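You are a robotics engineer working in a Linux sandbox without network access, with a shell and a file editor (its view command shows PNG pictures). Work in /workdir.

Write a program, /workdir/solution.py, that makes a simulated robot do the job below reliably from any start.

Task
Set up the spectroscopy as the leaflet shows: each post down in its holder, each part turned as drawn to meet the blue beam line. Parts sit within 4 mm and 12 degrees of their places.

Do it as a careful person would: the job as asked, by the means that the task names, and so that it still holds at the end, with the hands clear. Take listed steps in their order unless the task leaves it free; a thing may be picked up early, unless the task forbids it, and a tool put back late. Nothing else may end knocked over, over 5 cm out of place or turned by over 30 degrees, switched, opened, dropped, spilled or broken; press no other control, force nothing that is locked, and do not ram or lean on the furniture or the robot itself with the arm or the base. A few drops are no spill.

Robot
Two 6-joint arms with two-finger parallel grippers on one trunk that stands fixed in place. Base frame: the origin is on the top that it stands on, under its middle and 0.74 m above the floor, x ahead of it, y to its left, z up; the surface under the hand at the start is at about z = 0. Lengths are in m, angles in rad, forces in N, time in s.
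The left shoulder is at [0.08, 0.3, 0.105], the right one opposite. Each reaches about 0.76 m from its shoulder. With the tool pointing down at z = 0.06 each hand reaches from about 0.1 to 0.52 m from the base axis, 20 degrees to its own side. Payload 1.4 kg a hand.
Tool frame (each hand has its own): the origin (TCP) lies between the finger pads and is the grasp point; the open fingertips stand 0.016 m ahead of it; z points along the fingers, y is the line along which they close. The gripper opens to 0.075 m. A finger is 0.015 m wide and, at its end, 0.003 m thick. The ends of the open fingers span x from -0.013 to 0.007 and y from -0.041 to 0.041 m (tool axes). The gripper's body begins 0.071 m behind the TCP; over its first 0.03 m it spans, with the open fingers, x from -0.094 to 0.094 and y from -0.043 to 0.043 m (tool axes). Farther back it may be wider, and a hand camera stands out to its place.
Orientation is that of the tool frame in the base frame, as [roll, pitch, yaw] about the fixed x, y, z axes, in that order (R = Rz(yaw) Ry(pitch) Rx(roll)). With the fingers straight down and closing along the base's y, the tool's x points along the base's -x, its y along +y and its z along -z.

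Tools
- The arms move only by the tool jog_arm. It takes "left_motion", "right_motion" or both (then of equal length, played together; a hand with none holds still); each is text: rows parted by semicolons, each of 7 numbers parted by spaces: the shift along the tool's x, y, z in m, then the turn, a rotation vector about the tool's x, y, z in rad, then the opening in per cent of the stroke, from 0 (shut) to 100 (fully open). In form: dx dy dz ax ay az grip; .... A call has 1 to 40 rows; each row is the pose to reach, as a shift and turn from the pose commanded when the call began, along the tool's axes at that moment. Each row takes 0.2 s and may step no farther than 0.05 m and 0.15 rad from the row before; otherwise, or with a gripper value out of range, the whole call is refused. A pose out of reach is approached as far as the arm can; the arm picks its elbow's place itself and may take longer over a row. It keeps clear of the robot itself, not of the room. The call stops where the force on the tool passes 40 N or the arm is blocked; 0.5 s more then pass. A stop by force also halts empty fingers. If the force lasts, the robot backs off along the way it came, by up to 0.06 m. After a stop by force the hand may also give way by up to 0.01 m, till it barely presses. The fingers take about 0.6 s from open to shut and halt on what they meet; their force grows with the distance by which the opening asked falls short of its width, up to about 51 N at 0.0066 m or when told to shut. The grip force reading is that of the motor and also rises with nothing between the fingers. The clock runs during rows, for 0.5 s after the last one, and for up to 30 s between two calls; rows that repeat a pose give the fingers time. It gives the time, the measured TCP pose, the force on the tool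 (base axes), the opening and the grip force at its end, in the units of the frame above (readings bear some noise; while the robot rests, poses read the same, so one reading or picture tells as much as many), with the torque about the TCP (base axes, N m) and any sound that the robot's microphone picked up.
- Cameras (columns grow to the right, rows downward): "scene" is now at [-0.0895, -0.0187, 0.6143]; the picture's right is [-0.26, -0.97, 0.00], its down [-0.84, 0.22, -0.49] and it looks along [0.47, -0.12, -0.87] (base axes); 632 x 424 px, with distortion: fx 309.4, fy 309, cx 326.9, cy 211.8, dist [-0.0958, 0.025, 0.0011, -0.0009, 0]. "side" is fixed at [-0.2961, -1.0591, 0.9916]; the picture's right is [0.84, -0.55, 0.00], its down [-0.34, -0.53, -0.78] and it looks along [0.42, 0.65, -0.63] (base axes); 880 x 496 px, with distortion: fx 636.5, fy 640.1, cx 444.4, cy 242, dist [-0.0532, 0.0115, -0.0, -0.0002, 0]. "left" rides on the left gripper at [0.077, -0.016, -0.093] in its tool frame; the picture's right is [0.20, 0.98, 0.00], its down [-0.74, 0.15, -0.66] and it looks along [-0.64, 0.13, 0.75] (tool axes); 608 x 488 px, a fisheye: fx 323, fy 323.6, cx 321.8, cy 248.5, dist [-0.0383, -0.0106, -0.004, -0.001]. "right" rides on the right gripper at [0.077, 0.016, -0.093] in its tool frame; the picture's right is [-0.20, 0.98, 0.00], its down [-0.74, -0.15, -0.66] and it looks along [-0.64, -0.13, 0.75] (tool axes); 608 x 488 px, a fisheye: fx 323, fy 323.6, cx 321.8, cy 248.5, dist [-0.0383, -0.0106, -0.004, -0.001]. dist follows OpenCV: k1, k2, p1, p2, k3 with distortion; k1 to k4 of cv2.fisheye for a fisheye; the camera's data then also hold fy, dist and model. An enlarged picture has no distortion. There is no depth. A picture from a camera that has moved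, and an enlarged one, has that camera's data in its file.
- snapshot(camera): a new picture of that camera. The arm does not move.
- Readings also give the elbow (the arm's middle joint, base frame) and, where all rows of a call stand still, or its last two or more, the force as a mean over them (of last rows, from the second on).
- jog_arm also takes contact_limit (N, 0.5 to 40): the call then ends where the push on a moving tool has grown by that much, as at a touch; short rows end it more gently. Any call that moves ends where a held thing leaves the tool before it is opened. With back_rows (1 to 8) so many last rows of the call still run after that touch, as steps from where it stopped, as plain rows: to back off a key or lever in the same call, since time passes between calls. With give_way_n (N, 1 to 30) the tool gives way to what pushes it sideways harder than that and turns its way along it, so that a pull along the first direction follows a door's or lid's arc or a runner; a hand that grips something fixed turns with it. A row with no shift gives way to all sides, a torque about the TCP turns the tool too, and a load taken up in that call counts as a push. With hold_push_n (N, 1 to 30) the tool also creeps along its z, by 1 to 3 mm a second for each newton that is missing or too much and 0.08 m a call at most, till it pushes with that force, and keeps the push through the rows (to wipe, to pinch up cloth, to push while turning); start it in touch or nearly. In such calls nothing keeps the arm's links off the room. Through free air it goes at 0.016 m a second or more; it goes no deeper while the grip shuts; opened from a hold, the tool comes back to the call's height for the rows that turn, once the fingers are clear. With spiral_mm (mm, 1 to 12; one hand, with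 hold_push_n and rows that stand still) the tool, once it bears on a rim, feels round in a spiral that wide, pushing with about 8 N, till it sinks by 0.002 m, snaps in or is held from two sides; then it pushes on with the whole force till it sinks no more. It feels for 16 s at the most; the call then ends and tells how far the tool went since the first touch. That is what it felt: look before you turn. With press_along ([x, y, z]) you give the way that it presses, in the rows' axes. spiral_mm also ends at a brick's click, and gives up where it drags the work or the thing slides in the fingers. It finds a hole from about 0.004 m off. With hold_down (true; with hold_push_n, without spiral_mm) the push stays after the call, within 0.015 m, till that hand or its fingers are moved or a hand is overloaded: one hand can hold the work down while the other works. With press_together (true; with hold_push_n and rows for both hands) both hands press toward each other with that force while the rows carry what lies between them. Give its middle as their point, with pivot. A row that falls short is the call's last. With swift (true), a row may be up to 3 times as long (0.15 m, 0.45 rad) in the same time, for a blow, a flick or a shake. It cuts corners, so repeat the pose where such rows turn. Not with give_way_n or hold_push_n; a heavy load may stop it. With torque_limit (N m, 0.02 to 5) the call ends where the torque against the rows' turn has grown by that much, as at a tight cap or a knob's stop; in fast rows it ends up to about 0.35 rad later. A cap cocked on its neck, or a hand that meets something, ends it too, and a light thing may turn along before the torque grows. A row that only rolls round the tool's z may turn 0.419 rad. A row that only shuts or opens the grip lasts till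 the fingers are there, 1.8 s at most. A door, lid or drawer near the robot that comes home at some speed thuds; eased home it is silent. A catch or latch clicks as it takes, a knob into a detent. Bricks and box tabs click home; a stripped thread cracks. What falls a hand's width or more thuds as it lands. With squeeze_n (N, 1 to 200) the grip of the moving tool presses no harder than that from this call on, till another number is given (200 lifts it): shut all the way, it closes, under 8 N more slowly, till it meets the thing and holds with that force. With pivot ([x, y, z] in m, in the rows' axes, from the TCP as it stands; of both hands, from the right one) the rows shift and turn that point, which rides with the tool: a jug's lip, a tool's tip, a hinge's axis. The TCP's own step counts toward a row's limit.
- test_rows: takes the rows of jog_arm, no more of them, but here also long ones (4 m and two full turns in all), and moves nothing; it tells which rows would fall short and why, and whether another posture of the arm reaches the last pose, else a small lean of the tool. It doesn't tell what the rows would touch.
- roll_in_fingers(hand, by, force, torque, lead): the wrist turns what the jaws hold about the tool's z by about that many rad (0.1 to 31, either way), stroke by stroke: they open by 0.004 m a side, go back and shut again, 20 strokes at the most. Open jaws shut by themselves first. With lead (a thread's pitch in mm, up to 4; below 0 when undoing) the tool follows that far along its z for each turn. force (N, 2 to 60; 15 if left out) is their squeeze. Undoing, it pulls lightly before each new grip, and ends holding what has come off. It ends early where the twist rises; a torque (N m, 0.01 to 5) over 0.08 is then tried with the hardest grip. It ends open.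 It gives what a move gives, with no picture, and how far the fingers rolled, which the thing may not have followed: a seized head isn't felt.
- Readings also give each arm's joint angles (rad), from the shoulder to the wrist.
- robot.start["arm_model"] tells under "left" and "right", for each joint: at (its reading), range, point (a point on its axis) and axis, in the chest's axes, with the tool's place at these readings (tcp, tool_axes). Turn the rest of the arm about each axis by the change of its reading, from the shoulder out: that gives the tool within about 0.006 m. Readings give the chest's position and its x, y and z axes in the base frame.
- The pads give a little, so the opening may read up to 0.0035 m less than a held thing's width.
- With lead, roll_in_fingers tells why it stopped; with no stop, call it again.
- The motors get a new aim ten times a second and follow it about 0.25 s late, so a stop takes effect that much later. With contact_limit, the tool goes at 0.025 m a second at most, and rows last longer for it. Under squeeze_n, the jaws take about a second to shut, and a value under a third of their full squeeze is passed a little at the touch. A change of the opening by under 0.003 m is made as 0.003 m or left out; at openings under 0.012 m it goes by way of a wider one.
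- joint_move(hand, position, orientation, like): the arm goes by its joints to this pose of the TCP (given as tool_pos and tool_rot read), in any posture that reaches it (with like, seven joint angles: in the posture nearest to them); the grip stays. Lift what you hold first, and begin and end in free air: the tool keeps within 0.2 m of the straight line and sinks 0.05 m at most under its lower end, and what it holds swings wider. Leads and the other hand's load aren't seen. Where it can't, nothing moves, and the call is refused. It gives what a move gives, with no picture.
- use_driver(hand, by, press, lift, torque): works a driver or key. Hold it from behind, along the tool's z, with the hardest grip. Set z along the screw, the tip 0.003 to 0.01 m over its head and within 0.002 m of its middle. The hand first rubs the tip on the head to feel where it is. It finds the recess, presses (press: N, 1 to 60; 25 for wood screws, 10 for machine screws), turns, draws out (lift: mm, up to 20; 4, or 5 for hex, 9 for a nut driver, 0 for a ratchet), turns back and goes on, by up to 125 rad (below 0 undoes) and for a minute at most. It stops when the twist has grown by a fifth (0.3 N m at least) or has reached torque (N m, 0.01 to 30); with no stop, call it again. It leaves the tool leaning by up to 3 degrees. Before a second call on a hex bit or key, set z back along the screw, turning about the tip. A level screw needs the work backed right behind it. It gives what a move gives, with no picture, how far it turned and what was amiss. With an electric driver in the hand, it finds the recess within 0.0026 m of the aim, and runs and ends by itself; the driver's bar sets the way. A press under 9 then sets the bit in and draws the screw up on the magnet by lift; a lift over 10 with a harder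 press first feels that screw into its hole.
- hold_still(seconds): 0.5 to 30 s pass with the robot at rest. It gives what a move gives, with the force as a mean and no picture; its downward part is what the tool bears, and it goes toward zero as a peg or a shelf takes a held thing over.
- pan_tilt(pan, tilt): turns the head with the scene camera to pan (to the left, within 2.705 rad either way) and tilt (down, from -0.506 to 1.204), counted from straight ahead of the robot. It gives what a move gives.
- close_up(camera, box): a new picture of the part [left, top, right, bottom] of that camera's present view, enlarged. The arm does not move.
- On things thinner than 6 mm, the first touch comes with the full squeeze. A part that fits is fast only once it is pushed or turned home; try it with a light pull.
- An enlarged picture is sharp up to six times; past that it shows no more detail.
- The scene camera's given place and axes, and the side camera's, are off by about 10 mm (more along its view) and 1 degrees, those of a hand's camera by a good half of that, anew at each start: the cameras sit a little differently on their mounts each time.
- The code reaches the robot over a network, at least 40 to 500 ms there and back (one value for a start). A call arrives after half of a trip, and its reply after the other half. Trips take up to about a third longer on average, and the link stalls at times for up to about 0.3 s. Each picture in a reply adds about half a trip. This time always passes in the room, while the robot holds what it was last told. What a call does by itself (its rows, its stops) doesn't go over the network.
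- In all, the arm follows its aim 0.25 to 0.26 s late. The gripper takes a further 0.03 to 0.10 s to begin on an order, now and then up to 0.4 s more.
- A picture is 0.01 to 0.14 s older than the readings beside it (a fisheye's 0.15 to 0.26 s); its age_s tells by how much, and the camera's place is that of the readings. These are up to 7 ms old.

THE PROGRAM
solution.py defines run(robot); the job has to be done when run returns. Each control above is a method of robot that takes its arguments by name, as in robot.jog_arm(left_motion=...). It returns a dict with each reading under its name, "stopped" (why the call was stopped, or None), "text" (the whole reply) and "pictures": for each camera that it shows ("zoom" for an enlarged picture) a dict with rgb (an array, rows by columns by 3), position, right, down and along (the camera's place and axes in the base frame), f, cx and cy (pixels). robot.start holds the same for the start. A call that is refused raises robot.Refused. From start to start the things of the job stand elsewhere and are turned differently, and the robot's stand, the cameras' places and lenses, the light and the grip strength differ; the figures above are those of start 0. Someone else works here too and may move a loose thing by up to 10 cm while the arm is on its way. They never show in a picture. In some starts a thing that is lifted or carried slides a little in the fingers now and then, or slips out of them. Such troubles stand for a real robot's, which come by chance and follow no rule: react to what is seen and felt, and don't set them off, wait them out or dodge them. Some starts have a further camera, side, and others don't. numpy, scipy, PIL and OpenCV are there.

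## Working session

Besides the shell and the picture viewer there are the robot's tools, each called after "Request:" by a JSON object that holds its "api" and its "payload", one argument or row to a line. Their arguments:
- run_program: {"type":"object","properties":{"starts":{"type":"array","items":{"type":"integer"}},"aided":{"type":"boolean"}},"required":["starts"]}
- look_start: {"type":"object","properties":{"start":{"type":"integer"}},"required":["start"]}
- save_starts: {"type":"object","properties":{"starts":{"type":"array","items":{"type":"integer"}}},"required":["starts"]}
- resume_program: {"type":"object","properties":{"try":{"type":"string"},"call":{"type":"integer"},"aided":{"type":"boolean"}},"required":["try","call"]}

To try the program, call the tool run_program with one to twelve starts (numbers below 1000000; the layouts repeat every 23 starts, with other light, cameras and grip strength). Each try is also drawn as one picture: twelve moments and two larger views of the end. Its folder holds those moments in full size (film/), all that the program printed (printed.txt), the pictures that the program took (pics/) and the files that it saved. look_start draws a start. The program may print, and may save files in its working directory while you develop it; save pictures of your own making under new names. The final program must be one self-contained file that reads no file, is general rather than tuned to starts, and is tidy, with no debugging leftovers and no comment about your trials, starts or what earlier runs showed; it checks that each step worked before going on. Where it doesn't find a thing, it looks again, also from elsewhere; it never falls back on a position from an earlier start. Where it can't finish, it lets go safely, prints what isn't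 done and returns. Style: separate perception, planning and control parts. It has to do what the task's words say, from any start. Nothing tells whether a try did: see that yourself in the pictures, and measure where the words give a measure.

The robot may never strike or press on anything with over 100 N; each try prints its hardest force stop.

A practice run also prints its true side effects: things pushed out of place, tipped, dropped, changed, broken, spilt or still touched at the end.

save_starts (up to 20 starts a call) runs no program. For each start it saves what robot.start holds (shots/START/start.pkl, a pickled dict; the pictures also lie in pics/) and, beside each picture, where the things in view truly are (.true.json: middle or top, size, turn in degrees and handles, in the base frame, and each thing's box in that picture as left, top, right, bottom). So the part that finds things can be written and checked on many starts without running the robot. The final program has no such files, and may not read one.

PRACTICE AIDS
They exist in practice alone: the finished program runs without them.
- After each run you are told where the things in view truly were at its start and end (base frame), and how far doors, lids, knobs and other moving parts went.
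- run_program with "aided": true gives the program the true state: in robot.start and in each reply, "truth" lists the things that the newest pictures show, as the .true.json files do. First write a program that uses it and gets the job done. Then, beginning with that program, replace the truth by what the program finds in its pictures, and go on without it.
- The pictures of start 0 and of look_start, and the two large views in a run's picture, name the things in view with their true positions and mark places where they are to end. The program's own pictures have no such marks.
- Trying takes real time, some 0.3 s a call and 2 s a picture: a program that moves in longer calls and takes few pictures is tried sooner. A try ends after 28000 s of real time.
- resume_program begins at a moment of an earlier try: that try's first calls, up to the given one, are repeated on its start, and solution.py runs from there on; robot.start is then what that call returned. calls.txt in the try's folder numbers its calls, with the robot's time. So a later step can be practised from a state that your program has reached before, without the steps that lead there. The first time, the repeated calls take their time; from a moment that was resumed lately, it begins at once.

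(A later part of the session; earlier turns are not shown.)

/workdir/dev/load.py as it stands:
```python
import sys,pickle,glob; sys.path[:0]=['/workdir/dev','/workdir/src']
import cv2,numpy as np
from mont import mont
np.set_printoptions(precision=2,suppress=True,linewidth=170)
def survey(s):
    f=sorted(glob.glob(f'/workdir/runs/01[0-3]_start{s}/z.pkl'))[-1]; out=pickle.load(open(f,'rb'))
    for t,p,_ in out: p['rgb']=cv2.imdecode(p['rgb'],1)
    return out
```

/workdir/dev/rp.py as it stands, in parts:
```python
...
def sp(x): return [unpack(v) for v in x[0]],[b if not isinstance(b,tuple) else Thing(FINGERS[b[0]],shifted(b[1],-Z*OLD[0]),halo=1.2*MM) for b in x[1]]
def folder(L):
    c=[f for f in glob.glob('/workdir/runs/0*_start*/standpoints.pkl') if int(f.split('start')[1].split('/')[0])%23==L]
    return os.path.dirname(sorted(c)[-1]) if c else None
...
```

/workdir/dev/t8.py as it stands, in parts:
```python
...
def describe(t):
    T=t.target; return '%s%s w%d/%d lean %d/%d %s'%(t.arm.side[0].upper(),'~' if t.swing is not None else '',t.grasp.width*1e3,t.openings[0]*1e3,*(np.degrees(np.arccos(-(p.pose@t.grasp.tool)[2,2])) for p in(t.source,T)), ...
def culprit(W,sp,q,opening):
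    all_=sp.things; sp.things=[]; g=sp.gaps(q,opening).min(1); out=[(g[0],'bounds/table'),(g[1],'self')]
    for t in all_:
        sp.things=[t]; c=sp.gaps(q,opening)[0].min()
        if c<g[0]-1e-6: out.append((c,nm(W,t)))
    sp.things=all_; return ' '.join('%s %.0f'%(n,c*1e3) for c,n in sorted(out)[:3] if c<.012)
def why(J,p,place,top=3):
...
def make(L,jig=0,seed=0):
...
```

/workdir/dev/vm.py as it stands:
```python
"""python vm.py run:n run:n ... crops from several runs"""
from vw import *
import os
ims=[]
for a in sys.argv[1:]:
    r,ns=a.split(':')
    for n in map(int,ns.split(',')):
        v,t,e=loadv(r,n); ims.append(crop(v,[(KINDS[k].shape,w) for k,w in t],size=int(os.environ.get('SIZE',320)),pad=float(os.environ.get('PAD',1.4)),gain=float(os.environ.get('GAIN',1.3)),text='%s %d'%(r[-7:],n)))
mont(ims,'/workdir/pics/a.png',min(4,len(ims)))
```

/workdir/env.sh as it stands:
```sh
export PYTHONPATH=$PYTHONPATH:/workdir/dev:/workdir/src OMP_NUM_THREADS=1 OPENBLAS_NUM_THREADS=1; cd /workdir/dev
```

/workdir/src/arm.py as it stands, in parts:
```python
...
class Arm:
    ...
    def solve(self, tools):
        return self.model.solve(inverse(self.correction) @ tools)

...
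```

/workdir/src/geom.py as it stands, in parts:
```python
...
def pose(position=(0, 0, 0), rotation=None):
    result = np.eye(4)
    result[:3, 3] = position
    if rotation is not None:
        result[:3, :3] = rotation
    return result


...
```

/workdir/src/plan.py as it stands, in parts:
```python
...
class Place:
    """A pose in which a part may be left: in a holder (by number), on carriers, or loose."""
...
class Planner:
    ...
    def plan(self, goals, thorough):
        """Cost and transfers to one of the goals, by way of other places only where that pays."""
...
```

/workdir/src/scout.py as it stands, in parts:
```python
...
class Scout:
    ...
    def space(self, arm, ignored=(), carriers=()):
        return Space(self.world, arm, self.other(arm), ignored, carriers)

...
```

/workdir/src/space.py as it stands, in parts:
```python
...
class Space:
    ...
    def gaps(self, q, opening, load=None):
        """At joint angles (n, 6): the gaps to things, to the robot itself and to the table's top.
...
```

```bash
cd /workdir; cat src/scout.py; cat dev/tracer.py; cat dev/t8.py
```

```text
from goals import *
#--
# ======================================================================
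# Control: moving about, and looking
# ======================================================================

HEAD_SWEEP = ((0.0, 0.0), (0.5, 0.32), (0.9, 0.64), (-0.5, -0.32), (-0.9, -0.64))
SEEN = 0.22


class Scout:
    """Takes the arms and the head round to build up and correct the picture of the table."""

    def __init__(self, robot):
        self.robot, self.head_error = robot, np.eye(4)
        self.arms = [Arm(robot, side) for side in ("left", "right")]
        self.world = World([arm.chain.base for arm in self.arms])
        self.random, self.missed, self.board_confirmed = np.random.default_rng(1), set(), False

    def other(self, arm):
        return self.arms[self.arms[0] is arm]

    def space(self, arm, ignored=(), carriers=()):
        return Space(self.world, arm, self.other(arm), ignored, carriers)

    def go(self, arm, q, carriers=()):
        """Takes an arm to the joint angles by a free path, with the other arm out of the way."""
        if q is not PARK:
            self.park(self.other(arm))
        for _ in range(3):
            if arm.travel(self.space(arm, carriers=carriers).route(q, self.random), calm=q is not PARK):
                arm.correction = np.eye(4)
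                return
            arm.check_hold()
        raise Trouble("the arm was stopped on its way")

    def tour(self, arm, target, distances, count):
        """Takes the hand's camera to viewpoints round a target; yields at each one that it gets to."""
        postures = self.space(arm).viewpoints(target, distances, count, self.random)
        while postures:
            try:
                self.go(arm, postures.pop(np.argmin(np.abs(np.array(postures) - arm.q).max(1))))
            except Trouble as trouble:
                if isinstance(trouble, Lost):
                    raise
                continue
            yield self.look(arm, target) if arm.model.calibrated else arm.look()

    def park(self, arm):
        if np.abs(arm.q - PARK).max() > 0.15:
            self.go(arm, PARK)

    def head_picture(self, points=None):
        """The scene camera's whole view, or the part of it that shows the points, enlarged."""
        if points is None:
            view = self.head_view = View(self.robot.snapshot(camera="scene")["pictures"]["scene"])
        else:
            pixels, size = self.head_view.project(points), np.array(self.head_view.size)
            half = size * np.clip((np.ptp(pixels, axis=0) / size).max(), 1 / 6, 0.99) / 2
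            middle = np.clip((pixels.min(0) + pixels.max(0)) / 2, half, size - half)
            box = [int(value) for value in np.r_[middle - half, middle + half]]
            view = View(self.robot.close_up(camera="scene", box=box)["pictures"]["zoom"])
        view.pose = view.stated @ self.head_error
        return view

    def head_standpoint(self, area):
        """Whole and enlarged views of an area from the head, with the robot's own parts that block them."""
        for arm in self.arms:
            self.park(arm)
        views, corners = [], np.array([(a * 0.13, b * 0.19, z) for a in SIGNS for b in SIGNS for z in (0, 0.1)])
        for pan, y in HEAD_SWEEP:
            if area[1][0] - 0.16 < y < area[1][1] + 0.16:
                self.robot.pan_tilt(pan=pan, tilt=1.0)
                views.append(self.head_picture())
                views += [self.head_picture(corners + (x, y, 0)) for x in (0.12, 0.34, 0.56)
                          if area[0][0] - 0.12 < x < area[0][1] + 0.12]
        return views, [np.concatenate([POLE_BALLS[:9]] + [arm.balls() for arm in self.arms])]

    def hand_standpoint(self, arm, view):
        return [view], arm.fingers() + [np.r_[POLE_BALLS, self.other(arm).balls(), arm_balls(arm.chain, arm.q)[:12]]]

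    def find_board(self, views, blockers, turns, area):
        score, board = find_fixture(views, BOARD, "black", turns, area, 9 * MM, blockers, 0.02)
        if score < 0.25:
            raise Trouble("the breadboard was not found")
        return board

    def survey(self):
        """Finds the board, calibrates the cameras and the arms on it, and finds everything else."""
        for arm in self.arms:
            for corners in ([arm.q - np.eye(6)[1] * 0.5, PARK], [PARK], [PARK]):
                if arm.travel(corners, calm=False):
                    break
        head = views, blockers = self.head_standpoint(self.world.area)
        board = self.find_board(views[::4], blockers, spins(60), ((0.1, 0.52), (-0.48, 0.48)))
        self.head_error, board = calibrate_head(views, board, blockers)
        self.world.put_board(board)
        find_fixtures(self.world, views, blockers[0])
        find_missing(self.world, [head], [head], 0, self.world.area)
        standpoints = [head]
        for arm in sorted(self.arms, key=lambda arm: -np.linalg.norm(arm.chain.base - board[:3, 3])):
            standpoints += self.calibrate(arm)
        self.search(standpoints)
        self.world.trodden = [part.centre[:2] for part in self.world.parts]

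    def calibrate(self, arm):
        """Looks at the board from several postures to learn the errors of an arm and its camera."""
        world, shots = self.world, []
        for _ in range(3):
            shots += [(view, arm.q) for view in self.tour(arm, world.board[:3, 3], (0.22, 0.32), 6)]
            if not shots:
                continue
            arm.model.camera = camera_from_fingers([shot[0] for shot in shots], arm.width, arm.model.stated_camera)
            arm.model.sightings = []
            for view, q in shots:
                view.pose = arm.model.tool(q) @ arm.model.camera
                if fit := sight_board(view, world.board, arm.fingers(arm.model.tool(q))):
                    arm.model.learn(q, world.board @ inverse(fit[0]), apply(world.board, fit[1]))
            if len(arm.model.sightings) >= 4:
                break
        else:
            raise Trouble(f"the {arm.side} arm could not be calibrated")
        trace('calibrated', arm)
        arm.model.calibrated = True
        for view, q in shots:
            view.pose = arm.model.tool(q) @ arm.model.camera
        parked = np.r_[POLE_BALLS, self.other(arm).balls(PARK)]
        return [([view], arm.fingers(arm.model.tool(q)) + [parked]) for view, q in shots]

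    def search(self, standpoints, near=()):
        """Looks for the missing parts: where they may be, then all over, and in more and more ways."""
        world, hints, visited = self.world, [], []
        for thoroughness in (0, 1):
            hints += find_missing(world, standpoints[:1], standpoints, thoroughness, world.area)
        sweep = [(arm.chain.base + (x, out * np.sign(arm.chain.base[1]), 0.03), 0.2)
                 for arm in sorted(self.arms, key=lambda arm: -np.abs(arm.q - PARK).max())
                 for x, out in ((0.12, 0.0), (0.1, 0.2), (0.45, 0.15), (0.48, -0.15))]
        spots = [(point, 0.13) for point in near]
        while missing_kinds(world) and len(visited) < 20:
            hints = [(score, part) for score, part in hints if part.kind in dict(missing_kinds(world))
                     and all(np.linalg.norm(part.centre - spot) > 0.03 for spot in visited)]
            score, part = max(hints, key=lambda hint: hint[0], default=(0, None))
            if not spots and not sweep and score < 0.08:
                break
            spot, reach = (spots.pop() if spots else (part.centre, 0.04) if score > 0.08 + 0.02 * len(visited)
                           or not sweep else sweep.pop(0))
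            visited.append(spot)
            arm = min(self.arms, key=lambda arm: np.linalg.norm(arm.chain.base - spot))
            fresh = [self.hand_standpoint(arm, view) for view in self.tour(arm, spot, (0.17, 0.28), 2)]
            standpoints += fresh
            for thoroughness in range(2 + (reach < 0.15)):
                hints += find_missing(world, fresh, standpoints, thoroughness, area_round(spot, reach, world.area))
        find_missing(world, standpoints[:1] + standpoints[:0:-2], standpoints, 2, world.area)
        trace('world', self, standpoints)

    def nearest_arm(self, point):
        """The arm to look at a point with: the nearer one, or the one that is out already."""
        return max(self.arms, key=lambda arm: min(np.abs(arm.q - PARK).max(), 0.2) - (arm.held is not None)
                   - np.linalg.norm(arm.chain.base - point))

    def find_near(self, part):
        """Looks from several sides at where a part was, and at its seat. Tells whether it is there."""
        world, arm = self.world, self.nearest_arm(part.centre)
        views = [self.hand_standpoint(arm, view) for view in self.tour(arm, part.centre, (0.14, 0.2), 3)]
        starts = [part.pose] + [goal.pose for name in STEPS if name == part.kind.name and not part.kind.has_post
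                                for goal in goals_of(world, name)[:1]]
        shift = 0.7 * MM if all(view.on_dots for (view,), _ in views) else 3 * MM
        world.parts.remove(part)
        finds = []
        for (view,), blockers in views:
            for start in starts:
                guess = Thing(part.shape, start, part.kind)
                guess.information = belief(start, 4 * MM, 0.1)[1]
                guess = refit(view, guess, world.things() + blockers, shift)[2]
                finds.append(credit(world, shaken(view, guess, world.things() + blockers)[1], views, shift))
        world.parts.append(part)
        share, weight, again = max(finds, key=lambda find: find[0], default=(0, 0, part))
        trace('review', part, again, share, weight)
        if share < SEEN + 0.03 or weight < 0.9:
            return False
        part.pose, part.information = again.pose, again.information
        return True

    def find_again(self, gone):
        """Looks for a part that is not where it was, and for any other that has left its place with it."""
        world = self.world
        if gone in self.on_board() and self.find_near(gone):
            return
        world.parts.remove(gone)
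        head, doubted = self.head_standpoint(world.area), [gone]
        for part in [part for part in world.parts if not part.held]:
            share, weight, _ = credit(world, part, [head])
            if weight > 0.5 and share < 0.12:
                world.parts.remove(part)
                doubted.append(part)
        self.search([head], [part.centre * (1, 1, 0) + 0.03 * Z for part in doubted])
        for part in doubted[1:]:
            if part.kind in dict(missing_kinds(world)) and not overlaps(world, part, world.parts):
                world.parts.append(part)

    def look_again(self, parts, mistrusting):
        """Checks parts from near by, and searches for what is missing; if mistrusting, also for more of their kind."""
        world, gone = self.world, [part for part in parts if not self.find_near(part)]
        world.parts, world.doubted = [part for part in world.parts if part not in gone], parts * mistrusting
        try:
            if missing_kinds(world):
                self.search([self.head_standpoint(world.area)], [part.centre for part in gone])
        finally:
            world.doubted = []

    def find_board_again(self):
        """Finds the board anew from the head. If it has moved, the parts on it have gone along."""
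        world, before, self.board_confirmed = self.world, self.world.board, True
        views, blockers = self.head_standpoint(area_round(before[:3, 3], 0.15))
        turns = [before[:3, :3] @ turn(Z * angle) for angle in np.arange(-0.8, 0.81, 0.1)]
        seen = self.find_board(views, blockers, turns, area_round(before[:3, 3], 0.13))
        fits = [(view, sight_board(view, seen, blockers)) for view in views if view.lens]
        boards = [flattened(view.pose @ fit[0]) for view, fit in fits if fit]
        trace('boards', [gap(board, before) for board in boards])
        if boards and all(np.any(np.array(gap(board, before)) > (4 * MM, 0.02)) for board in boards):
            for part in self.on_board():
                part.pose = boards[0] @ inverse(before) @ part.pose
            world.put_board(boards[0])

    def on_board(self):
        back = inverse(self.world.board)
        return [part for part in self.world.parts
                if not part.held and np.all(np.abs(apply(back, part.centre)[:2]) < PLATE.high[:2])]

    def look(self, arm, point, learning=False):
        """A picture from the hand. Dots of the board near the point correct the hand's pose."""
        view, board = arm.look(), self.world.board
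        near = np.linalg.norm((point - board[:3, 3])[:2]) < 0.2
        fit = fit_dots(view, board, 6 * MM, 5, (3 * MM, 0.004)) if near else None
        if fit:
            camera = board @ inverse(fit[0])
            if learning:
                arm.model.learn(arm.q, camera, apply(board, fit[1]))
            trace('dots', arm, camera, point)
            arm.correction = camera @ inverse(arm.model.tool(arm.q) @ arm.model.camera)
            view.pose = camera
        view.on_dots = bool(fit)
        return view

    def check_board(self, arm, view):
        """Raises BoardInDoubt if a picture from the hand shows neither dots nor holders where they should be."""
        if view.on_dots or self.board_confirmed:
            return
        things = self.world.things() + arm.fingers()
        sights = np.array([likeness(view, HOLDER, holder.pose, [thing for thing in things if thing is not holder])
                           for holder in self.world.holders])
        scores = sights[sights[:, 1] > 0.4, 0]
        trace('holders', view.on_dots, scores)
        if len(scores) > 1 and scores.max() < 0.25:
            raise BoardInDoubt("the breadboard is not seen where it was")

    def inspect(self, arm, part, shift):
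        """Fits a part and its neighbours anew from the hand. Where no dots tell the hand's pose, they do."""
        world, view = self.world, self.look(arm, part.centre)
        blockers, settled = self.hand_standpoint(arm, view)[1], self.on_board()
        if part in settled:
            self.check_board(arm, view)
        near = [thing for thing in world.parts + world.stands if thing is part or thing not in settled
                and np.linalg.norm(thing.centre - part.centre) < 0.07 + thing.shape.radius + part.shape.radius]
        fits = {thing: refit(view, thing, world.things(but=[thing]) + blockers,
                             0.7 * MM if view.on_dots and thing in settled else shift) for thing in near}
        moves = [again.centre - thing.centre for thing, (score, in_sight, again) in fits.items()
                 if score > 0.3 and in_sight > 0.4]
        back = pose(-np.median(moves, axis=0) if moves and not view.on_dots else 0)
        trace('registered', back, len(moves))
        arm.correction, view.pose = back @ arm.correction, back @ view.pose
        for thing in sorted(set(near) - set(world.stands), key=lambda thing: thing is not part):
            score, in_sight, again = fits[thing]
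            again.pose = back @ again.pose
            if thing is part and score < 0.35:
                score, again = shaken(view, again, world.things(but=[part]) + blockers)
            if thing not in settled and (score < 0.33 if thing is part else score < 0.1 and in_sight > 0.7):
                elsewhere = self.seek_nearby(view, thing, blockers)
                near_by = gap(elsewhere[1].pose, again.pose)[0] < thing.shape.radius
                score, again = elsewhere if elsewhere[0] > score + (0.05 if near_by else 0.2) else (score, again)
            if thing is part or gap(again.pose, thing.pose)[0] > 0.01:
                trace('update', view, thing, again, score, in_sight)
            if score > (SEEN if thing is part else 0.3) and (thing is part or in_sight > 0.4):
                thing.pose, thing.information = again.pose, again.information
            elif thing is part or (score < 0.1 and in_sight > 0.7 and thing.kind not in self.missed):
                self.missed.add(thing.kind)
                raise Lost(thing, "is not where it was")

    def seek_nearby(self, view, part, blockers):
        """The best score of a part round where it was, lessened for being only one view's, and the part there."""
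        world, finds = self.world, [(0.0, part)]
        world.parts.remove(part)
        for thoroughness in (0, 1):
            found = search_parts(world, [view], part.kind, 1, blockers, area_round(part.centre, 0.12), thoroughness)
            finds += [(0.85 * score, grounded(world, again)) for score, again in found[:1]
                      if score > 0.35 + 0.12 * thoroughness]
            if len(finds) > 1:
                break
        world.parts.append(part)
        return max(finds, key=lambda find: find[0])

    def review(self):
        """Looks at the parts on the board from several sides, and notes how each one stands."""
        world, arm, standpoints = self.world, self.nearest_arm(self.world.board[:3, 3]), []
        for view in self.tour(arm, world.board[:3, 3] + 0.07 * Z, (0.19, 0.26), 4):
            self.check_board(arm, view)
            standpoints.append(self.hand_standpoint(arm, view))
        for part in self.on_board():
            part.information, part.seen_in = seated_information(part), None
            share, weight, again = credit(world, part, standpoints, 0.7 * MM)
            trace('review', part, again, share, weight)
            if weight > 1.5 and share < 0.12:
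                return self.find_again(part)
            part.pose = again.pose
"""dev logging behind the trace() hook; the log goes to log.txt in the run's folder"""
import time,pickle,os
from job import *
np.set_printoptions(precision=1,suppress=True,linewidth=200)
T0=time.time(); F=open('log.txt','w'); N=[0]; CLOCK=[0]; MOVES=[]; ST=[0]
def log(*a): print('[%4.0f %4.0f]'%(time.time()-T0,CLOCK[0]),*a,file=F,flush=True)
def e6(e): return '%s %s'%(e[:3]*1e3,np.degrees(e[3:]))
def packed(view): p=view.__dict__; return {k:(cv2.imencode('.png',p[k])[1] if k=='rgb' else p[k]) for k in('rgb','size','focal','centre','lens','dist','stated','pose')}
def shot(view,things,tag,extra=None):
    N[0]+=1; name='v%03d_%s'%(N[0],tag.replace(' ',''))
    p=view.__dict__; pickle.dump(({k:(cv2.imencode('.png',p[k])[1] if k=='rgb' else p[k]) for k in('rgb','size','focal','centre','lens','dist','stated','pose')},[(k,w) for k,w in things],extra),open(name+'.pkl','wb')); return name
def dump_world(s,name):
    W=s.world; pickle.dump(dict(board=W.board,stands=[(STANDS.index(t.shape),t.pose) for t in W.stands],leaflet=[t.pose for t in W.leaflet],parts=[(p.kind.name,p.pose) for p in W.parts],models=[(a.model.errors,a.model.camera) for a in s.arms]),open(name,'wb'))
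def describe(t):
    T=t.target; return '%s%s w%d/%d/%d lean %d/%d %s'%(t.arm.side[0].upper(),'~' if t.swing is not None else '',t.grasp.width*1e3,t.openings[0]*1e3,t.openings[1]*1e3,*(np.degrees(np.arccos(-(p.pose@t.grasp.tool)[2,2])) for p in(t.source,T)),'goal' if T.final else 'H%d'%T.holder if T.holder is not None else 'table')
def hook(tag,*a):
    if tag=='move':
        arm,path,leads,r=a; start=arm.aim; pressing=False; arm.force=np.array(r[arm.side+'_force']); CLOCK[0]=r.get('time',0); want=arm.chain.forward(path[-1]); e=pose_error(arm.chain.forward(arm.q),want,np.zeros(3))
        MOVES.append((arm.side,start,arm.lead,np.array(path),np.array(leads),arm.q.copy(),arm.held is not None,arm.force,arm.width))
        bad=r['stopped'] or 'out of reach' in r['text']
        log('   mv',arm.side[0],len(path),'d %.1f'%(gap(arm.chain.forward(start),want)[0]*1e3),'err',e6(e),'F',arm.force,'w %.1f'%(arm.width*1e3),'P' if pressing else '',('!! %s | %s'%(r['stopped'],[l for l in r['text'].split('\n') if 'reach' in l or 'stop' in l.lower()])) if bad else '',[l for l in r['text'].split('\n') if 'sound' in l.lower() or 'heard' in l] or '')
    elif tag=='cand': log('  cand',a[0],a[1],'%.2f %.2f w%.1f'%a[2:5],a[5].centre*1e3)
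    elif tag=='fixture': log('  fixture %.2f'%a[0],None if a[1] is None else a[1][:2,3]*1e3)
    elif tag=='calshot': log('  calshot %.2f'%a[0])
    elif tag=='calibrated':
        m=a[0].model; log('calibrated',a[0].side,m.errors*1e3,(m.camera-m.stated_camera)[:3,3]*1e3)
        log('    res',np.array([np.linalg.norm(pose_error(m.tool(q)@m.camera,c,p)[:3]) for q,c,p in m.sightings])*1e3)
    elif tag=='world':
        s=a[0]
        if not os.path.exists('standpoints.pkl'): pickle.dump([([packed(v) for v in vs],[b if not isinstance(b,Thing) else (1 if b.shape is FINGERS[1] else -1,b.pose) for b in bs]) for vs,bs in a[1]],open('standpoints.pkl','wb'))
        dump_world(s,'world%d.pkl'%N[0]); log('world',len(s.world.stands),len(s.world.leaflet),[(k.name,c) for k,c in missing_kinds(s.world)])
        for p in s.world.parts: log('    ',p.kind.name,p.centre*1e3,p.pose[2,:3],round(np.degrees(heading(p.pose))))
    elif tag=='dots': arm,cam,point=a; log('  dots',e6(pose_error(cam,arm.tool@arm.model.camera,apply(inverse(cam),point))))
    elif tag=='update':
        v,p,g,sc,ins=a; log('  update',p.kind.name,'%.2f sight %.2f'%(sc,ins),e6(pose_error(g.pose,p.pose,p.shape.middle)),'at',g.centre*1e3,shot(v,[(p.kind.name,g.pose)],p.kind.name))
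    elif tag=='closed': arm,p,g,t=a; log(' closed',p.kind.name,'width %.1f of %.1f'%(arm.width*1e3,g.width*1e3),e6(pose_error(arm.tool,t,PAD)))
    elif tag=='steady': ST[0]=a[0]
    elif tag=='inhand':
        arm,v,w,f,sc=a; log('  inhand %.2f %.2f'%(ST[0],sc)+' SLID'*f,e6(pose_error(inverse(arm.tool)@w,arm.hold,arm.held.shape.middle)),shot(v,[(arm.held.kind.name,w)],'held',(arm.tool,arm.width,arm.hold)))
    elif tag=='down': log(' down to %.1f'%(a[1]*1e3),e6(a[2]),'F',a[0].force)
    elif tag=='plan':
        log('PLAN',a[0],'%.1f'%a[1][0],', '.join(map(describe,a[1][2])))
    elif tag=='permits':
        if 'short' in a[0]: log('   refused',a[0][a[0].index('('):][:90])
    elif tag=='route':
        if a[1]>.001 or a[0]>16: log('   route',a[0],'lack %.1f'%(a[1]*1e3))
    elif tag=='registered':
        if np.abs(a[0][:3,3]).max()>0: log('  registered',a[0][:3,3]*1e3,a[1])
    elif tag=='holders': log('  holders',a[0],np.round(a[1]*100).astype(int))
    elif tag=='review': log('  review',a[0].kind.name,'%.2f w%.1f'%a[2:4],e6(pose_error(a[1].pose,a[0].pose,a[0].shape.middle)))
    elif tag=='error': import traceback; log('ERROR',traceback.format_exc())
    else: log(tag,*a)
HOOK[0]=hook
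def finish(): import resource; log('RSS',resource.getrusage(0).ru_maxrss//1024,'CPU',round(time.process_time())); pickle.dump(MOVES,open('moves.pkl','wb'))
"""offline test of the job's planning on the surveyed worlds: python t8.py [layouts]; env JIG (mm of random shift), SEED, SHOW (cost), WHY"""
from rp import *
import job, scout as sc
from job import *
def nm(W,t): return t.kind.name if t.kind else 'plate' if t is W.plate else 'holder' if t in W.holders else 'stand' if t in W.stands else 'leaflet' if t in W.leaflet else 'foot'
def describe(t):
    T=t.target; return '%s%s w%d/%d lean %d/%d %s'%(t.arm.side[0].upper(),'~' if t.swing is not None else '',t.grasp.width*1e3,t.openings[0]*1e3,*(np.degrees(np.arccos(-(p.pose@t.grasp.tool)[2,2])) for p in(t.source,T)),'goal' if T.final else 'H%d'%T.holder if T.holder is not None else 'table')
def culprit(W,sp,q,opening):
    all_=sp.things; sp.things=[]; g=sp.gaps(q,opening).min(1); out=[(g[0],'bounds/table'),(g[1],'self')]
    for t in all_:
        sp.things=[t]; c=sp.gaps(q,opening)[0].min()
        if c<g[0]-1e-6: out.append((c,nm(W,t)))
    sp.things=all_; return ' '.join('%s %.0f'%(n,c*1e3) for c,n in sorted(out)[:3] if c<.012)
def why(J,p,place,top=3):
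    rows=[]; W=J.world
    for a in J.arms:
        sp=J.scout.space(a,[p],place.carriers)
        for g in grasps_of(p.kind)[::1+len(grasps_of(p.kind))//500]:
            T=place.pose@g.tool; q,m=a.model.solve(np.array([T,T@pose(-Z*BACK),shifted(T,Z*place.lift)]))
            if m.min()>-0.15 and T[2,2]<0.1:
                c=sp.clearance(q,g.width+.008); rows.append((min(c.min()/.003,1+(m.min()-.03)/.03),a,g,T,q,m,c,sp))
    for _,a,g,T,q,m,c,sp in sorted(rows,key=lambda r:-r[0])[:top]: print('      ',a.side,int(g.width*1e3),T[:3,2],'m',m,'c',(c*1e3).round(),culprit(W,sp,q,g.width+.008))
def make(L,jig=0,seed=0):
    arms,W=world_of(folder(L)); rng=np.random.default_rng(seed*100+L)
    M=pose((*rng.normal(size=2)*jig*MM,0),turn(Z*rng.normal()*jig*0.002))
    W.put_board(M@W.board)
    for t in W.stands+W.leaflet+W.parts: t.pose=M@t.pose
    for a in arms: a.permits=lambda *x,**k:True; a.model.calibrated=True
    S=Scout.__new__(Scout); S.arms,S.world,S.random=arms,W,np.random.default_rng(1); S.survey=S.review=S.look_again=lambda *a:None
    sc.Scout,keep=(lambda r:S),job.Scout; job.Scout=sc.Scout; J=Job(None); job.Scout=sc.Scout=keep
    return J
def play(L,jig=0,seed=0):
    J=make(L,jig,seed); W=J.world; out=[]; t0=time.process_time(); n=[0]; order=[]; show=float(os.environ.get('SHOW',99))
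    def carry_out(part,t):
        n[0]+=1; part.pose=t.target.pose; order.append(part.kind.name[:4]+('' if t.target.final else '~' if t.swing is not None else '*'))
        if t.cost>show: out.append('   %s %.1f %s'%(part.kind.name,t.cost,describe(t)))
    def hook(tag,*a):
        if tag=='plan' and (os.environ.get('PL') or 'room' in a[0]): out.append('   PLAN %s %.1f %s'%(a[0],a[1][0],', '.join(map(describe,a[1][2]))))
    HOOK[0]=hook
    J.hands.carry_out=carry_out; J.run()
    undone=[s for s in STEPS if not J.is_done(s)]
    print('L',L,'seed',seed,'transfers',n[0],'%.0fs'%(time.process_time()-t0),'UNDONE %s'%undone if undone else '',' '.join(order) if n[0]>12 or undone else ''); out and print('\n'.join(out))
    for s in undone if os.environ.get('WHY') else ():
        if goals_of(W,s):
            for p in W.parts:
                if p.kind is STEPS[s][0] and not any(part_of(W,o,1.5) is p for o in STEPS):
                    print('   ',s,p.centre*1e3,np.round(np.degrees(heading(p.pose))),p.pose[2,:3]); why(J,p,Place(p.pose,carriers=W.under(p)),3)
                    print('     goal'); why(J,p,goals_of(W,s)[0],1)
    sys.stdout.flush(); return J
if __name__=='__main__':
    for seed in map(int,os.environ.get('SEED','0').split()):
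        for L in [int(a) for a in sys.argv[1:]] or range(23):
            if folder(L): play(L,float(os.environ.get('JIG',0)),seed)
```

```bash
cd /workdir; cat dev/rp.py | head -40; ls runs/024_start89 | head -30; grep -n "" runs/024_start89/log.txt | grep -A14 -m1 "PLAN cube table 14.3" | cut -c1-200; grep -A14 -m1 "\] world" runs/024_start89/log.txt
```

```text
"""replay of saved surveys"""
from load import *
from goals import *
import time,os,json
from truth import truth
OLD=[0.0]
def unpack(p):
    v=View.__new__(View); v.__dict__.update(p); v.rgb=cv2.imdecode(p['rgb'],1); v.open,v.openings=np.full(v.rgb.shape[:2],255,np.uint8),0; v.pose=shifted(v.pose,-Z*OLD[0]); return v
def sp(x): return [unpack(v) for v in x[0]],[b if not isinstance(b,tuple) else Thing(FINGERS[b[0]],shifted(b[1],-Z*OLD[0]),halo=1.2*MM) for b in x[1]]
def folder(L):
    c=[f for f in glob.glob('/workdir/runs/0*_start*/standpoints.pkl') if int(f.split('start')[1].split('/')[0])%23==L]
    return os.path.dirname(sorted(c)[-1]) if c else None
def world_of(d,parts=True):
    w=pickle.load(open(d+'/world0.pkl','rb')); W=World([np.array([.06,.3,0]),np.array([.06,-.3,0])]); L=int(d.split('start')[1])%23
    class R: start=pickle.load(open(d+'/start.pkl' if os.path.exists(d+'/start.pkl') else f'/workdir/shots/{L}/start.pkl','rb'))
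    R.start['pictures']=pickle.load(open(f'/workdir/shots/{L}/start.pkl','rb'))['pictures']
    arms=[Arm(R,h) for h in('left','right')]; W=World([a.chain.base for a in arms])
    for a,(e,c) in zip(arms,w['models']): a.model.errors,a.model.camera=e,c; a.q=a.aim=PARK.copy()
    W.put_board(w['board']); W.stands=[Thing(STANDS[i],p) for i,p in w['stands']]; W.leaflet=[Thing(LEAFLET,p) for p in w['leaflet']]
    if parts: W.parts=[Thing(KINDS[n].shape,p,KINDS[n]) for n,p in w['parts']]; W.trodden=[p.centre[:2] for p in W.parts]
    return arms,W
def standpoints(d): OLD[0]=.002*(int(d.split('/')[-1][:3])<24); return [sp(x) for x in pickle.load(open(d+'/standpoints.pkl','rb'))]
def extras(d): return [(a,p,[sp(x) for x in xs]) for a,p,xs in pickle.load(open(d+'/extra.pkl','rb'))] if os.path.exists(d+'/extra.pkl') else []
def kind_of(o): n=o['name']; return 'stand' if 'stand' in n or 'rest' in n else 'cube table' if 'table' in n else n.split()[-1]
def compare(W,L):
    T=[o for o in truth(L) if kind_of(o) in KINDS or kind_of(o)=='stand']; out=[]; mine=[(p.kind.name,p.centre) for p in W.parts]+[('stand',s.centre) for s in W.stands]
    for n,c in mine:
        o=min([o for o in T if kind_of(o)==n],key=lambda o:np.linalg.norm(c-o['centre']),default=None)
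        if o is not None and np.linalg.norm(c-o['centre'])<.02: T.remove(o)
        else: out.append('EXTRA %s %s'%(n,np.round(c*1e3)))
    return out+['MISSED %s %s'%(o['name'],np.round(np.array(o['centre'])*1e3)) for o in T]+['no leaflet']*(not W.leaflet)
if __name__=='__main__':
    import resource
    for L in map(int,sys.argv[1:]):
        d=folder(L); t=time.process_time(); arms,W=world_of(d); print(L,d[-11:],'was',compare(W,L)); W.parts=[]; S=standpoints(d)
        find_fixtures(W,S[0][0],S[0][1][0]); find_missing(W,S[:1],S[:1],0,W.area)
        H=[h for th in (0,1) for h in find_missing(W,S[:1],S[:13],th,W.area)]; print('   hints',[(p.kind.name,round(float(s),2),np.round(p.centre*1e3).tolist()) for s,p in sorted(H,key=lambda h:-h[0]) if p.kind in dict(missing_kinds(W))][:3])
        print('   now',compare(W,L),'%.0fs'%(time.process_time()-t),resource.getrusage(0).ru_maxrss//1024,'MB',flush=True)
calls.txt
film
film.png
log.txt
moves.pkl
pics
printed.txt
solution.py
standpoints.pkl
start.pkl
v001_mirror.pkl
v002_mirror.pkl
v003_held.pkl
v004_held.pkl
v005_held.pkl
v006_held.pkl
v007_held.pkl
v008_held.pkl
v009_held.pkl
v010_held.pkl
v011_held.pkl
v012_held.pkl
v013_held.pkl
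v014_held.pkl
v015_held.pkl
v016_held.pkl
v017_held.pkl
v018_mirror.pkl
v019_mirror.pkl
v020_mirror.pkl
260:[ 452  426] PLAN cube table 14.3 L w32/48/48 lean 59/60 H2, R~ w32/48/48 lean 15/15 goal
261:[ 456  433]    mv l 30 d 355.9 err [-0.3 -0.6 -0.5] [-0.5  0.1  0.4] F [-1.7  0.1 -0.5] w 48.4   
262:[ 456  435]    mv l 4 d 0.0 err [-1.4  0.4 -0.6] [-0.3  0.   0.1] F [-1.3 -1.2 -1. ] w 48.4   
263:[ 457  435]   registered [-0.7 -1.9 -1.8] 1
264:[ 457  435]   update cube table 0.60 sight 0.96 [0. 0. 0.] [ 0.4 -0.1  0.5] at [652.  394.9  35. ] v028_cubetable
265:[ 457  435] PRINT there is no room for the fingers at the cube table
266:[ 458  435] PLAN cube table 17.7 L w32/40/48 lean 59/60 H2, R~ w32/48/48 lean 15/15 goal
267:[ 459  438]    mv l 8 d 5.0 err [-0.1 -0.4  0.9] [-0.1  0.   0. ] F [ 0.9  0.5 -0.1] w 40.3   
268:[ 460  438]   registered [-1.1 -1.5 -1.9] 1
269:[ 460  438]   update cube table 0.61 sight 0.97 [0. 0. 0.] [ 0.1 -0.2 -0.1] at [652.  394.9  35. ] v029_cubetable
270:[ 460  438] PRINT there is no room for the fingers at the cube table
271:[ 460  438] PLAN cube table 19.7 L w32/40/48 lean 59/60 H2, R~ w32/48/48 lean 15/15 goal
272:[ 460  438] PLAN back mirror 10.8 R w50/66/66 lean 44/45 H3, R~ w40/56/56 lean 15/15 goal
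273:[ 462  442]    mv l 15 d 447.5 err [-2.  -0.5 -0.7] [ 0.3 -0.7 -0.1] F [0.4 2.4 0.7] w 40.3   
274:[ 464  447]    mv r 22 d 420.5 err [-0.5 -1.7 -2.8] [-0.2  0.5  0.1] F [-3.3  0.1 -0.7] w 66.9   
[ 176  140] world 3 1 []
[ 176  140]      mirror [477.1 466.5  53.4] [ 0. -1. -0.] -177
[ 176  140]      mirror [ 387.4 -277.3   22. ] [1. 0. 0.] -174
[ 176  140]      mirror [ 555.3 -259.1   22. ] [ 1. -0.  0.] 78
[ 176  140]      cube table [652.  394.9  35. ] [-0.  0.  1.] 71
[ 176  140]      detector [ 548.2 -136.7   52.5] [ 0. -0.  1.] 180
[ 176  140]      waveplate [189.4 390.4  48. ] [-0. -0.  1.] 150
[ 176  140]      collimator [321.7 532.8  46. ] [-0.  0.  1.] -1
[ 176  140]      jacket [ 301.4 -234.6   16. ] [-0. -0.  1.] -1
[ 176  140]      iris [ 192.6 -290.1   50.5] [0. 0. 1.] 93
[ 176  140]      cube [124.7 -75.2  10.1] [0. 0. 1.] 40
[ 176  140]      cell [ 151.1 -185.7   12.7] [ 0. -0.  1.] 139
[ 176  140]      cradle [198.8 476.5  35.5] [0. 0. 1.] 105
[ 177  140] PLAN end mirror 11.7 L w44/60/60 lean 45/45 H0, L~ w50/66/66 lean 15/15 goal
[ 181  148]    mv l 30 d 197.1 err [ 0.3 -1.1  0.3] [-0.3  0.1  0.1] F [-2.6  1.3 -1.1] w 59.9   
```

```bash
. /workdir/env.sh; cat > x1.py <<'E'
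from t8 import *
J=make(89%23); W=J.world; print(folder(20))
p=[p for p in W.parts if p.kind.name=='cube table'][0]
cost,part,tr=J.plan('cube table'); print(cost,[describe(t) for t in tr]); t=tr[0]; a=t.arm
target=p.pose@t.grasp.tool
for c in (np.eye(4),pose(np.array([-.7,-1.9,-1.8])*MM)):
    a.correction=c
    q,m=a.solve(np.array([target@pose(-Z*w) for w in np.linspace(0,BACK,4)])); sp=J.scout.space(a,[p],t.source.carriers)
    print(m*1000,sp.gaps(q,t.openings[0])*1e3,culprit(W,sp,q,t.openings[0]))
a.correction=np.eye(4)
why(J,p,Place(p.pose),8)
E
python x1.py
```

```text
/workdir/runs/024_start89
inf []Traceback (most recent call last):
  File "/workdir/dev/x1.py", line 4, in <module>
    cost,part,tr=J.plan('cube table'); print(cost,[describe(t) for t in tr]); t=tr[0]; a=t.arm
                                                                                ~~^^^
IndexError: list index out of range
```

```bash
. /workdir/env.sh; sed -i 's/^cost,part/W.parts=[p]\ncost,part/' x1.py; python x1.py; python vm.py 024_start89:28
```

```text
/workdir/runs/024_start89
14.24884952604176 ['L w32/48 lean 59/60 H2', 'R~ w32/48 lean 15/15 goal']
[915.11 897.31 879.67 862.22] [[  5.02   0.62  -0.02   6.34]
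 [248.34 248.17 247.98 247.76]
 [ 13.25  19.61  25.98  32.34]] stand -0 leaflet 5
[917.55 899.79 882.2  864.79] [[  5.02   0.62  -0.02   6.34]
 [248.5  248.33 248.13 247.91]
 [ 13.25  19.61  25.98  32.34]] stand -0 leaflet 5
       left 32 [ 0.82 -0.28 -0.5 ] m [0.91 0.86 0.87] c [ 8. 10. 12.] stand 8 leaflet 10
       left 32 [ 0.82 -0.28 -0.5 ] m [0.92 0.86 0.86] c [ 9.  6. 10.] stand 6 leaflet 9
       left 32 [ 0.82 -0.28 -0.5 ] m [0.91 0.85 0.87] c [ 6. 12. 14.] stand 6 leaflet 10
       left 32 [ 0.67 -0.23 -0.71] m [0.47 0.56 0.33] c [ 2. 16.  2.] leaflet 2
       left 32 [ 0.67 -0.23 -0.71] m [0.46 0.56 0.33] c [ 1. 15.  1.] leaflet 1
       left 32 [ 0.67 -0.23 -0.71] m [0.46 0.57 0.33] c [ 1. 12.  1.] leaflet 1
       left 32 [ 0.31  0.92 -0.26] m [-0.13  0.06 -0.14] c [-25. -31. -31.] leaflet -31 bounds/table -25
       left 32 [ 0.31  0.92 -0.26] m [-0.12  0.08 -0.12] c [-25. -32. -32.] leaflet -32 bounds/table -25
```

```bash
cd /workdir/runs; for r in 024_start83 024_start86 024_start87; do echo == $r; grep -n "!!\|PRINT" $r/log.txt | cut -c1-260; done
```

```text
== 024_start83
192:[ 359  395]    mv l 12 d 22.5 err [-0.1  0.7 10.1] [-0.1  0.   0.1] F [-0.9 -0.2  0.5] w 35.4  !! stopped in row 7 (left hand): the force on the tool passed its limit at 40 N (the readings are from after the stop); the commanded pose is now the measured on
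279:[ 488  563]    mv r 13 d 30.2 err [-5.6 -0.8 -3.5] [-0.1  0.9  0.3] F [ 0.8  0.1 -0.7] w 14.6  !! stopped in row 6 (right hand): the held thing left the tool; the commanded pose is now the measured one | ['stops so far: 1, the hardest at 40 N', 'stopped in
282:[ 491  566] PRINT the mirror slipped out of the fingers
582:[1163 1154]    mv l 8 d 3.0 err [0.2 0.2 2.7] [-0.1 -0.  -0.1] F [-0.7 -0.4  0.8] w 67.1  !! None | ["left hand out of reach, approached as far as the arm can: row 1 (row 1: the arm would meet the robot's body; short by 0.004 m and 0.0 rad)", 'stops so far
583:[1164 1155]    mv l 8 d 2.7 err [0.3 0.2 2.7] [-0.1 -0.  -0.1] F [-0.7 -1.1  1.4] w 67.1  !! None | ["left hand out of reach, approached as far as the arm can: row 1 (row 1: the arm would meet the robot's body; short by 0.007 m and 0.0 rad)", 'stops so far
584:[1165 1156]    mv l 8 d 2.7 err [0.3 0.2 2.6] [-0.1 -0.  -0.1] F [0.4 0.  1.2] w 67.1  !! None | ["left hand out of reach, approached as far as the arm can: row 1 (row 1: the arm would meet the robot's body; short by 0.007 m and 0.0 rad)", 'stops so far: 1
1028:[1848 1990] PRINT All parts are set up.
== 024_start86
111:[ 202  216]    mv r 16 d 37.9 err [-1.8 -0.2  1.9] [ 0.3 -0.1 -0. ] F [-1.3  0.4  0.5] w 66.4  !! None | ["right hand out of reach, approached as far as the arm can: row 9 (row 9: the arm would meet the robot's body; short by 0.003 m and 0.0 rad)"] 
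112:[ 202  216] PRINT the hand was stopped on its way to the mirror
711:[1024 1183] PRINT All parts are set up.
== 024_start87
287:[ 482  521] PRINT the mirror lies differently than planned for
317:[ 533  576] PRINT the cell is not where it was
342:[ 573  629]    mv r 11 d 18.8 err [ 7.5 -2.3 20.2] [-1.6 -4.3 -0.1] F [-0.9  1.4  1.7] w 59.5  !! stopped in row 6 (right hand): the arm was blocked (forearm on something outside); the commanded pose is now the measured one | ['stops so far: 1', 'stopped i
344:[ 575  634]    mv r 11 d 17.9 err [ 7.7 -3.4 18.7] [-2.  -4.4  0.1] F [-0.1 -0.8  3.8] w 59.5  !! stopped in row 5 (right hand): the arm was blocked (forearm on something outside); the commanded pose is now the measured one | ['stops so far: 2', 'stopped i
347:[ 578  636]    mv r 18 d 55.4 err [ 22.3 -22.9  46.1] [ 0.4 -7.2 -3.5] F [-0.6  2.1  1.5] w 59.5  !! stopped in row 7 (right hand): the arm was blocked (hand on something outside); the commanded pose is now the measured one | ['stops so far: 3', 'stopped i
348:[ 578  636] PRINT the hand was stopped on its way to the mirror
618:[1052 1100]    mv l 10 d 18.8 err [ -7.4 -12.8  30.7] [-5.3  0.2 -0.4] F [-1.1 -0.3  0.5] w 19.5  !! stopped in row 5 (left hand): the force on the tool passed its limit at 43 N (the readings are from after the stop); the commanded pose is now the measured
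936:[1553 1647] PRINT the jacket is not where it was
1112:[1859 2060] PRINT the cube is not where it was
1202:[2002 2232] PRINT the cube is not where it was
1453:[2447 2773] PRINT All parts are set up.
```

```bash
cd /workdir/runs; sed -n 165,205p 024_start83/log.txt | cut -c1-200; echo; sed -n 262,283p 024_start83/log.txt | cut -c1-200
```

```text
[ 317  344]    mv l 13 d 38.7 err [-0.6 -0.6  0. ] [0.1 0.1 0.1] F [0.5 0.  0.5] w 56.6   
[ 318  344]   dots [ 0.   0.6 -0.3] [ 0.1 -0.1  0.1]
[ 319  344]   update mirror 0.44 sight 0.94 [-0.2  0.5  1. ] [0.1 0.1 0.2] at [315.  210.4  75.2] v014_mirror
[ 319  344] PLAN cradle 4.8 L w36/52/52 lean 15/15 goal
[ 323  354]    mv l 30 d 162.4 err [ 0.1  0.6 -1.1] [-0.1 -0.2 -0. ] F [ 0.1 -0.5  0. ] w 51.5   
[ 324  354]   registered [ 1.1 -2.3 -0.4] 2
[ 324  354]   update cradle 0.53 sight 1.00 [ 0.6 -0.2  0.3] [ 0.1 -0.2 -0. ] at [212.6 326.1  35.8] v015_cradle
[ 326  358]    mv l 10 d 9.8 err [-0.1 -0.4 -0.5] [-0.2  0.2 -0.2] F [-2.  -0.6 -0.8] w 51.5   
[ 327  358]   registered [ 0.3  0.  -0.1] 2
[ 327  358]   update cradle 0.56 sight 1.00 [ 0.1 -0.1  0.3] [-0.   0.2  0.1] at [212.8 326.   36. ] v016_cradle
[ 329  363]    mv l 14 d 37.2 err [1.1 0.5 0.5] [ 0.2 -0.4  0.3] F [ 0.7 -0.1  0.4] w 51.5   
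[ 330  365]    mv l 8 d 1.3 err [-0.6 -0.  -0.6] [-0.1  0.3  0.1] F [ 0.6 -1.2 -0.1] w 51.5   
[ 331  367]    mv l 2 d 0.0 err [ 0.1 -0.5 -0. ] [ 0. -0. -0.] F [-0.3  0.3 -0.2] w 35.4   
[ 332  368]    mv l 1 d 0.0 err [ 0.2 -0.5 -0. ] [ 0. -0. -0.] F [-0.5  0.2  1. ] w 35.4   
[ 332  368]  closed cradle width 35.4 of 36.0 [-0.4 -0.5 -0.5] [-0.1  0.3  0.1]
[ 335  371]    mv l 12 d 30.1 err [ 1.5 -0.7 -3.2] [ 0.1 -0.4 -0.1] F [ 0.6  0.3 -2. ] w 35.4   
[ 336  371]   inhand 0.36 0.36 [ 0.5  0.  -0.4] [0.1 0.4 0.2] v017_held
[ 344  380]    mv l 30 d 241.7 err [-2.1  2.3  0. ] [1.  0.7 0.1] F [-1.8  0.1 -2.3] w 35.4   
[ 345  382]    mv l 4 d 0.0 err [-1.9  2.4  0.1] [0.9 0.8 0. ] F [ 1.3 -0.8 -1.3] w 35.4   
[ 346  382]   dots [-0.3 -0.7 -0.1] [ 0. -0. -0.]
[ 346  382]   inhand 0.42 0.42 [-0.1  0.   0. ] [ 0.  -0.2  0.1] v018_held
[ 349  386]    mv l 10 d 8.6 err [-0.7 -0.5  0.6] [-0.1 -0.2  0. ] F [ 1.5 -1.2 -1.9] w 35.4   
[ 351  386]   dots [-0.2  0.3  0.1] [ 0.1 -0.  -0. ]
[ 351  386]   inhand 0.44 0.44 [-0.   0.   0.1] [-0. -0. -0.] v019_held
[ 354  390]    mv l 8 d 1.1 err [ 0.3  0.  -0.6] [0.  0.  0.1] F [ 1.1 -0.8 -0.5] w 35.4   
[ 357  392]    mv l 10 d 12.4 err [0.2 0.1 0.5] [-0.1  0.1 -0. ] F [ 2.3 -0.4 -0.9] w 35.4   
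[ 357  392]  down to 20.0 [ 0.2 -0.  20.6] [-0.2  0.1 -0. ] F [ 2.3 -0.4 -0.9]
[ 359  395]    mv l 12 d 22.5 err [-0.1  0.7 10.1] [-0.1  0.   0.1] F [-0.9 -0.2  0.5] w 35.4  !! stopped in row 7 (left hand): the force on the tool passed its limit at 40 N (the readings are from af
[ 361  396]    mv l 2 d 0.0 err [-0.   0.   0.1] [-0.  -0.1 -0. ] F [-0.2 -0.1  0.2] w 35.4   
[ 362  397]    mv l 1 d 0.0 err [-0.   0.   0.1] [-0.  -0.1 -0. ] F [ 0.2  0.  -0.7] w 35.4   
[ 362  397]  down to -2.5 [-0.   0.4  7.7] [-0.1 -0.   0.1] F [ 0.2  0.  -0.7]
[ 365  400]    mv l 10 d 13.1 err [-0.3  0.8 12.8] [-0.3 -0.5  0.4] F [-1.   1.2  8.2] w 35.4   
[ 365  400]  down to -5.5 [0.3 0.2 7.2] [-0.3 -0.5  0.4] F [-1.   1.2  8.2]
[ 368  402]    mv l 7 d 3.0 err [-0.6  0.8 15.9] [-0.3 -0.9  0.1] F [-0.4  0.1 12.3] w 35.4   
[ 368  402]  down to -8.5 [0.4 0.2 7.2] [-0.3 -0.9  0.1] F [-0.4  0.1 12.3]
[ 369  404]    mv l 1 d 15.9 err [-0.5 -0.3  1.1] [ 0.  -0.   0.2] F [ 0.4 -1.1 -2.6] w 35.4   
[ 371  405]    mv l 2 d 0.0 err [-0.4 -0.3  1. ] [ 0.  -0.   0.2] F [-0.1 -0.4 -0.7] w 48.4   
[ 372  409]    mv l 14 d 38.9 err [-1.3  0.3 -0.9] [-0.2  0.1 -0.1] F [-1.9  0.5 -2. ] w 48.4   
[ 374  409]   dots [0.6 0.3 0.1] [-0.1 -0.1  0.1]
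[ 374  409]   update cradle 0.43 sight 1.00 [-0.2  0.1  0.1] [ 0.2 -0.1  0.4] at [314.5 121.   61.3] v020_cradle
[ 374  409] PLAN cube table 3.5 L w32/48/48 lean 14/15 goal

[ 467  527]    mv r 1 d 2.6 err [-0.7 -0.1  0.6] [ 0.   0.2 -0.3] F [-1.8  0.  -3.5] w 43.4   
[ 468  529]    mv r 2 d 0.0 err [-0.8 -0.2  0.6] [ 0.   0.2 -0.2] F [ 0.3  0.8 -1.4] w 56.4   
[ 469  533]    mv r 14 d 38.8 err [ 0.4 -0.6  0.8] [-0.1 -0.3 -0.2] F [-0.6 -0.4  0.2] w 56.4   
[ 470  533]   registered [1.4 1.9 1.1] 2
[ 470  533]   update mirror 0.44 sight 1.00 [ 0.6  0.2 -0.6] [ 0.3  0.6 -0.1] at [ 220.6 -349.8   26.8] v031_mirror
[ 470  533] PLAN back mirror 8.9 R w44/60/60 lean 29/60 H3, R~ w44/60/60 lean 15/15 goal
[ 475  543]    mv r 30 d 125.9 err [-2.6  0.4 -0.3] [0.1 0.4 0.1] F [ 1.7 -1.3  0.1] w 60.5   
[ 478  548]    mv r 23 d 91.9 err [-0.1  1.   0.6] [0.1 0.2 0. ] F [-0.7  0.1 -1.2] w 60.5   
[ 479  548]   registered [0.5 1.2 0.1] 2
[ 479  548]   update mirror 0.50 sight 1.00 [ 0.2  1.4 -1.1] [-0.4  0.  -0.1] at [ 220.8 -348.5   25.7] v032_mirror
[ 480  553]    mv r 11 d 34.2 err [ 1.5 -0.   0.6] [-0.1 -0.2 -0.2] F [0.3 0.5 0.9] w 60.5   
[ 481  553]   registered [0.4 0.9 0.4] 2
[ 481  553]   update mirror 0.48 sight 1.00 [-0.3  0.7  0.3] [-0.3  0.1  0.1] at [ 220.5 -347.8   26. ] v033_mirror
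[ 484  558]    mv r 16 d 39.1 err [-0.7 -0.6  0. ] [-0.1  0.1  0.1] F [-0.1  1.7 -0.7] w 60.5   
[ 485  560]    mv r 2 d 0.0 err [0.4 0.3 0.1] [-0.  -0.1  0.1] F [1.5 2.1 0.6] w 43.6   
[ 486  561]    mv r 1 d 0.0 err [0.3 0.4 0.1] [-0.  -0.1  0.1] F [ 1.7  0.4 -0.5] w 43.6   
[ 486  561]  closed mirror width 43.6 of 44.0 [-0.4 -0.3  0.1] [-0.1 -0.   0.2]
[ 488  563]    mv r 13 d 30.2 err [-5.6 -0.8 -3.5] [-0.1  0.9  0.3] F [ 0.8  0.1 -0.7] w 14.6  !! stopped in row 6 (right hand): the held thing left the tool; the commanded pose is now the measured on
[ 490  565]    mv r 2 d 0.0 err [-0.4 -0.1 -0.3] [ 0.   0.1 -0.1] F [ 1.  -1.   0.2] w 14.0   
[ 491  566]    mv r 1 d 0.0 err [-0.4 -0.1 -0.3] [ 0.   0.1 -0.1] F [-0.3  0.5  0.7] w 14.0   
[ 491  566] PRINT the mirror slipped out of the fingers
[ 498  573]    mv r 30 d 392.2 err [ -0.1  -1.4 -13.1] [ 0.4  2.3 -0.4] F [-0.6  0.5 -4.4] w 13.9   
```

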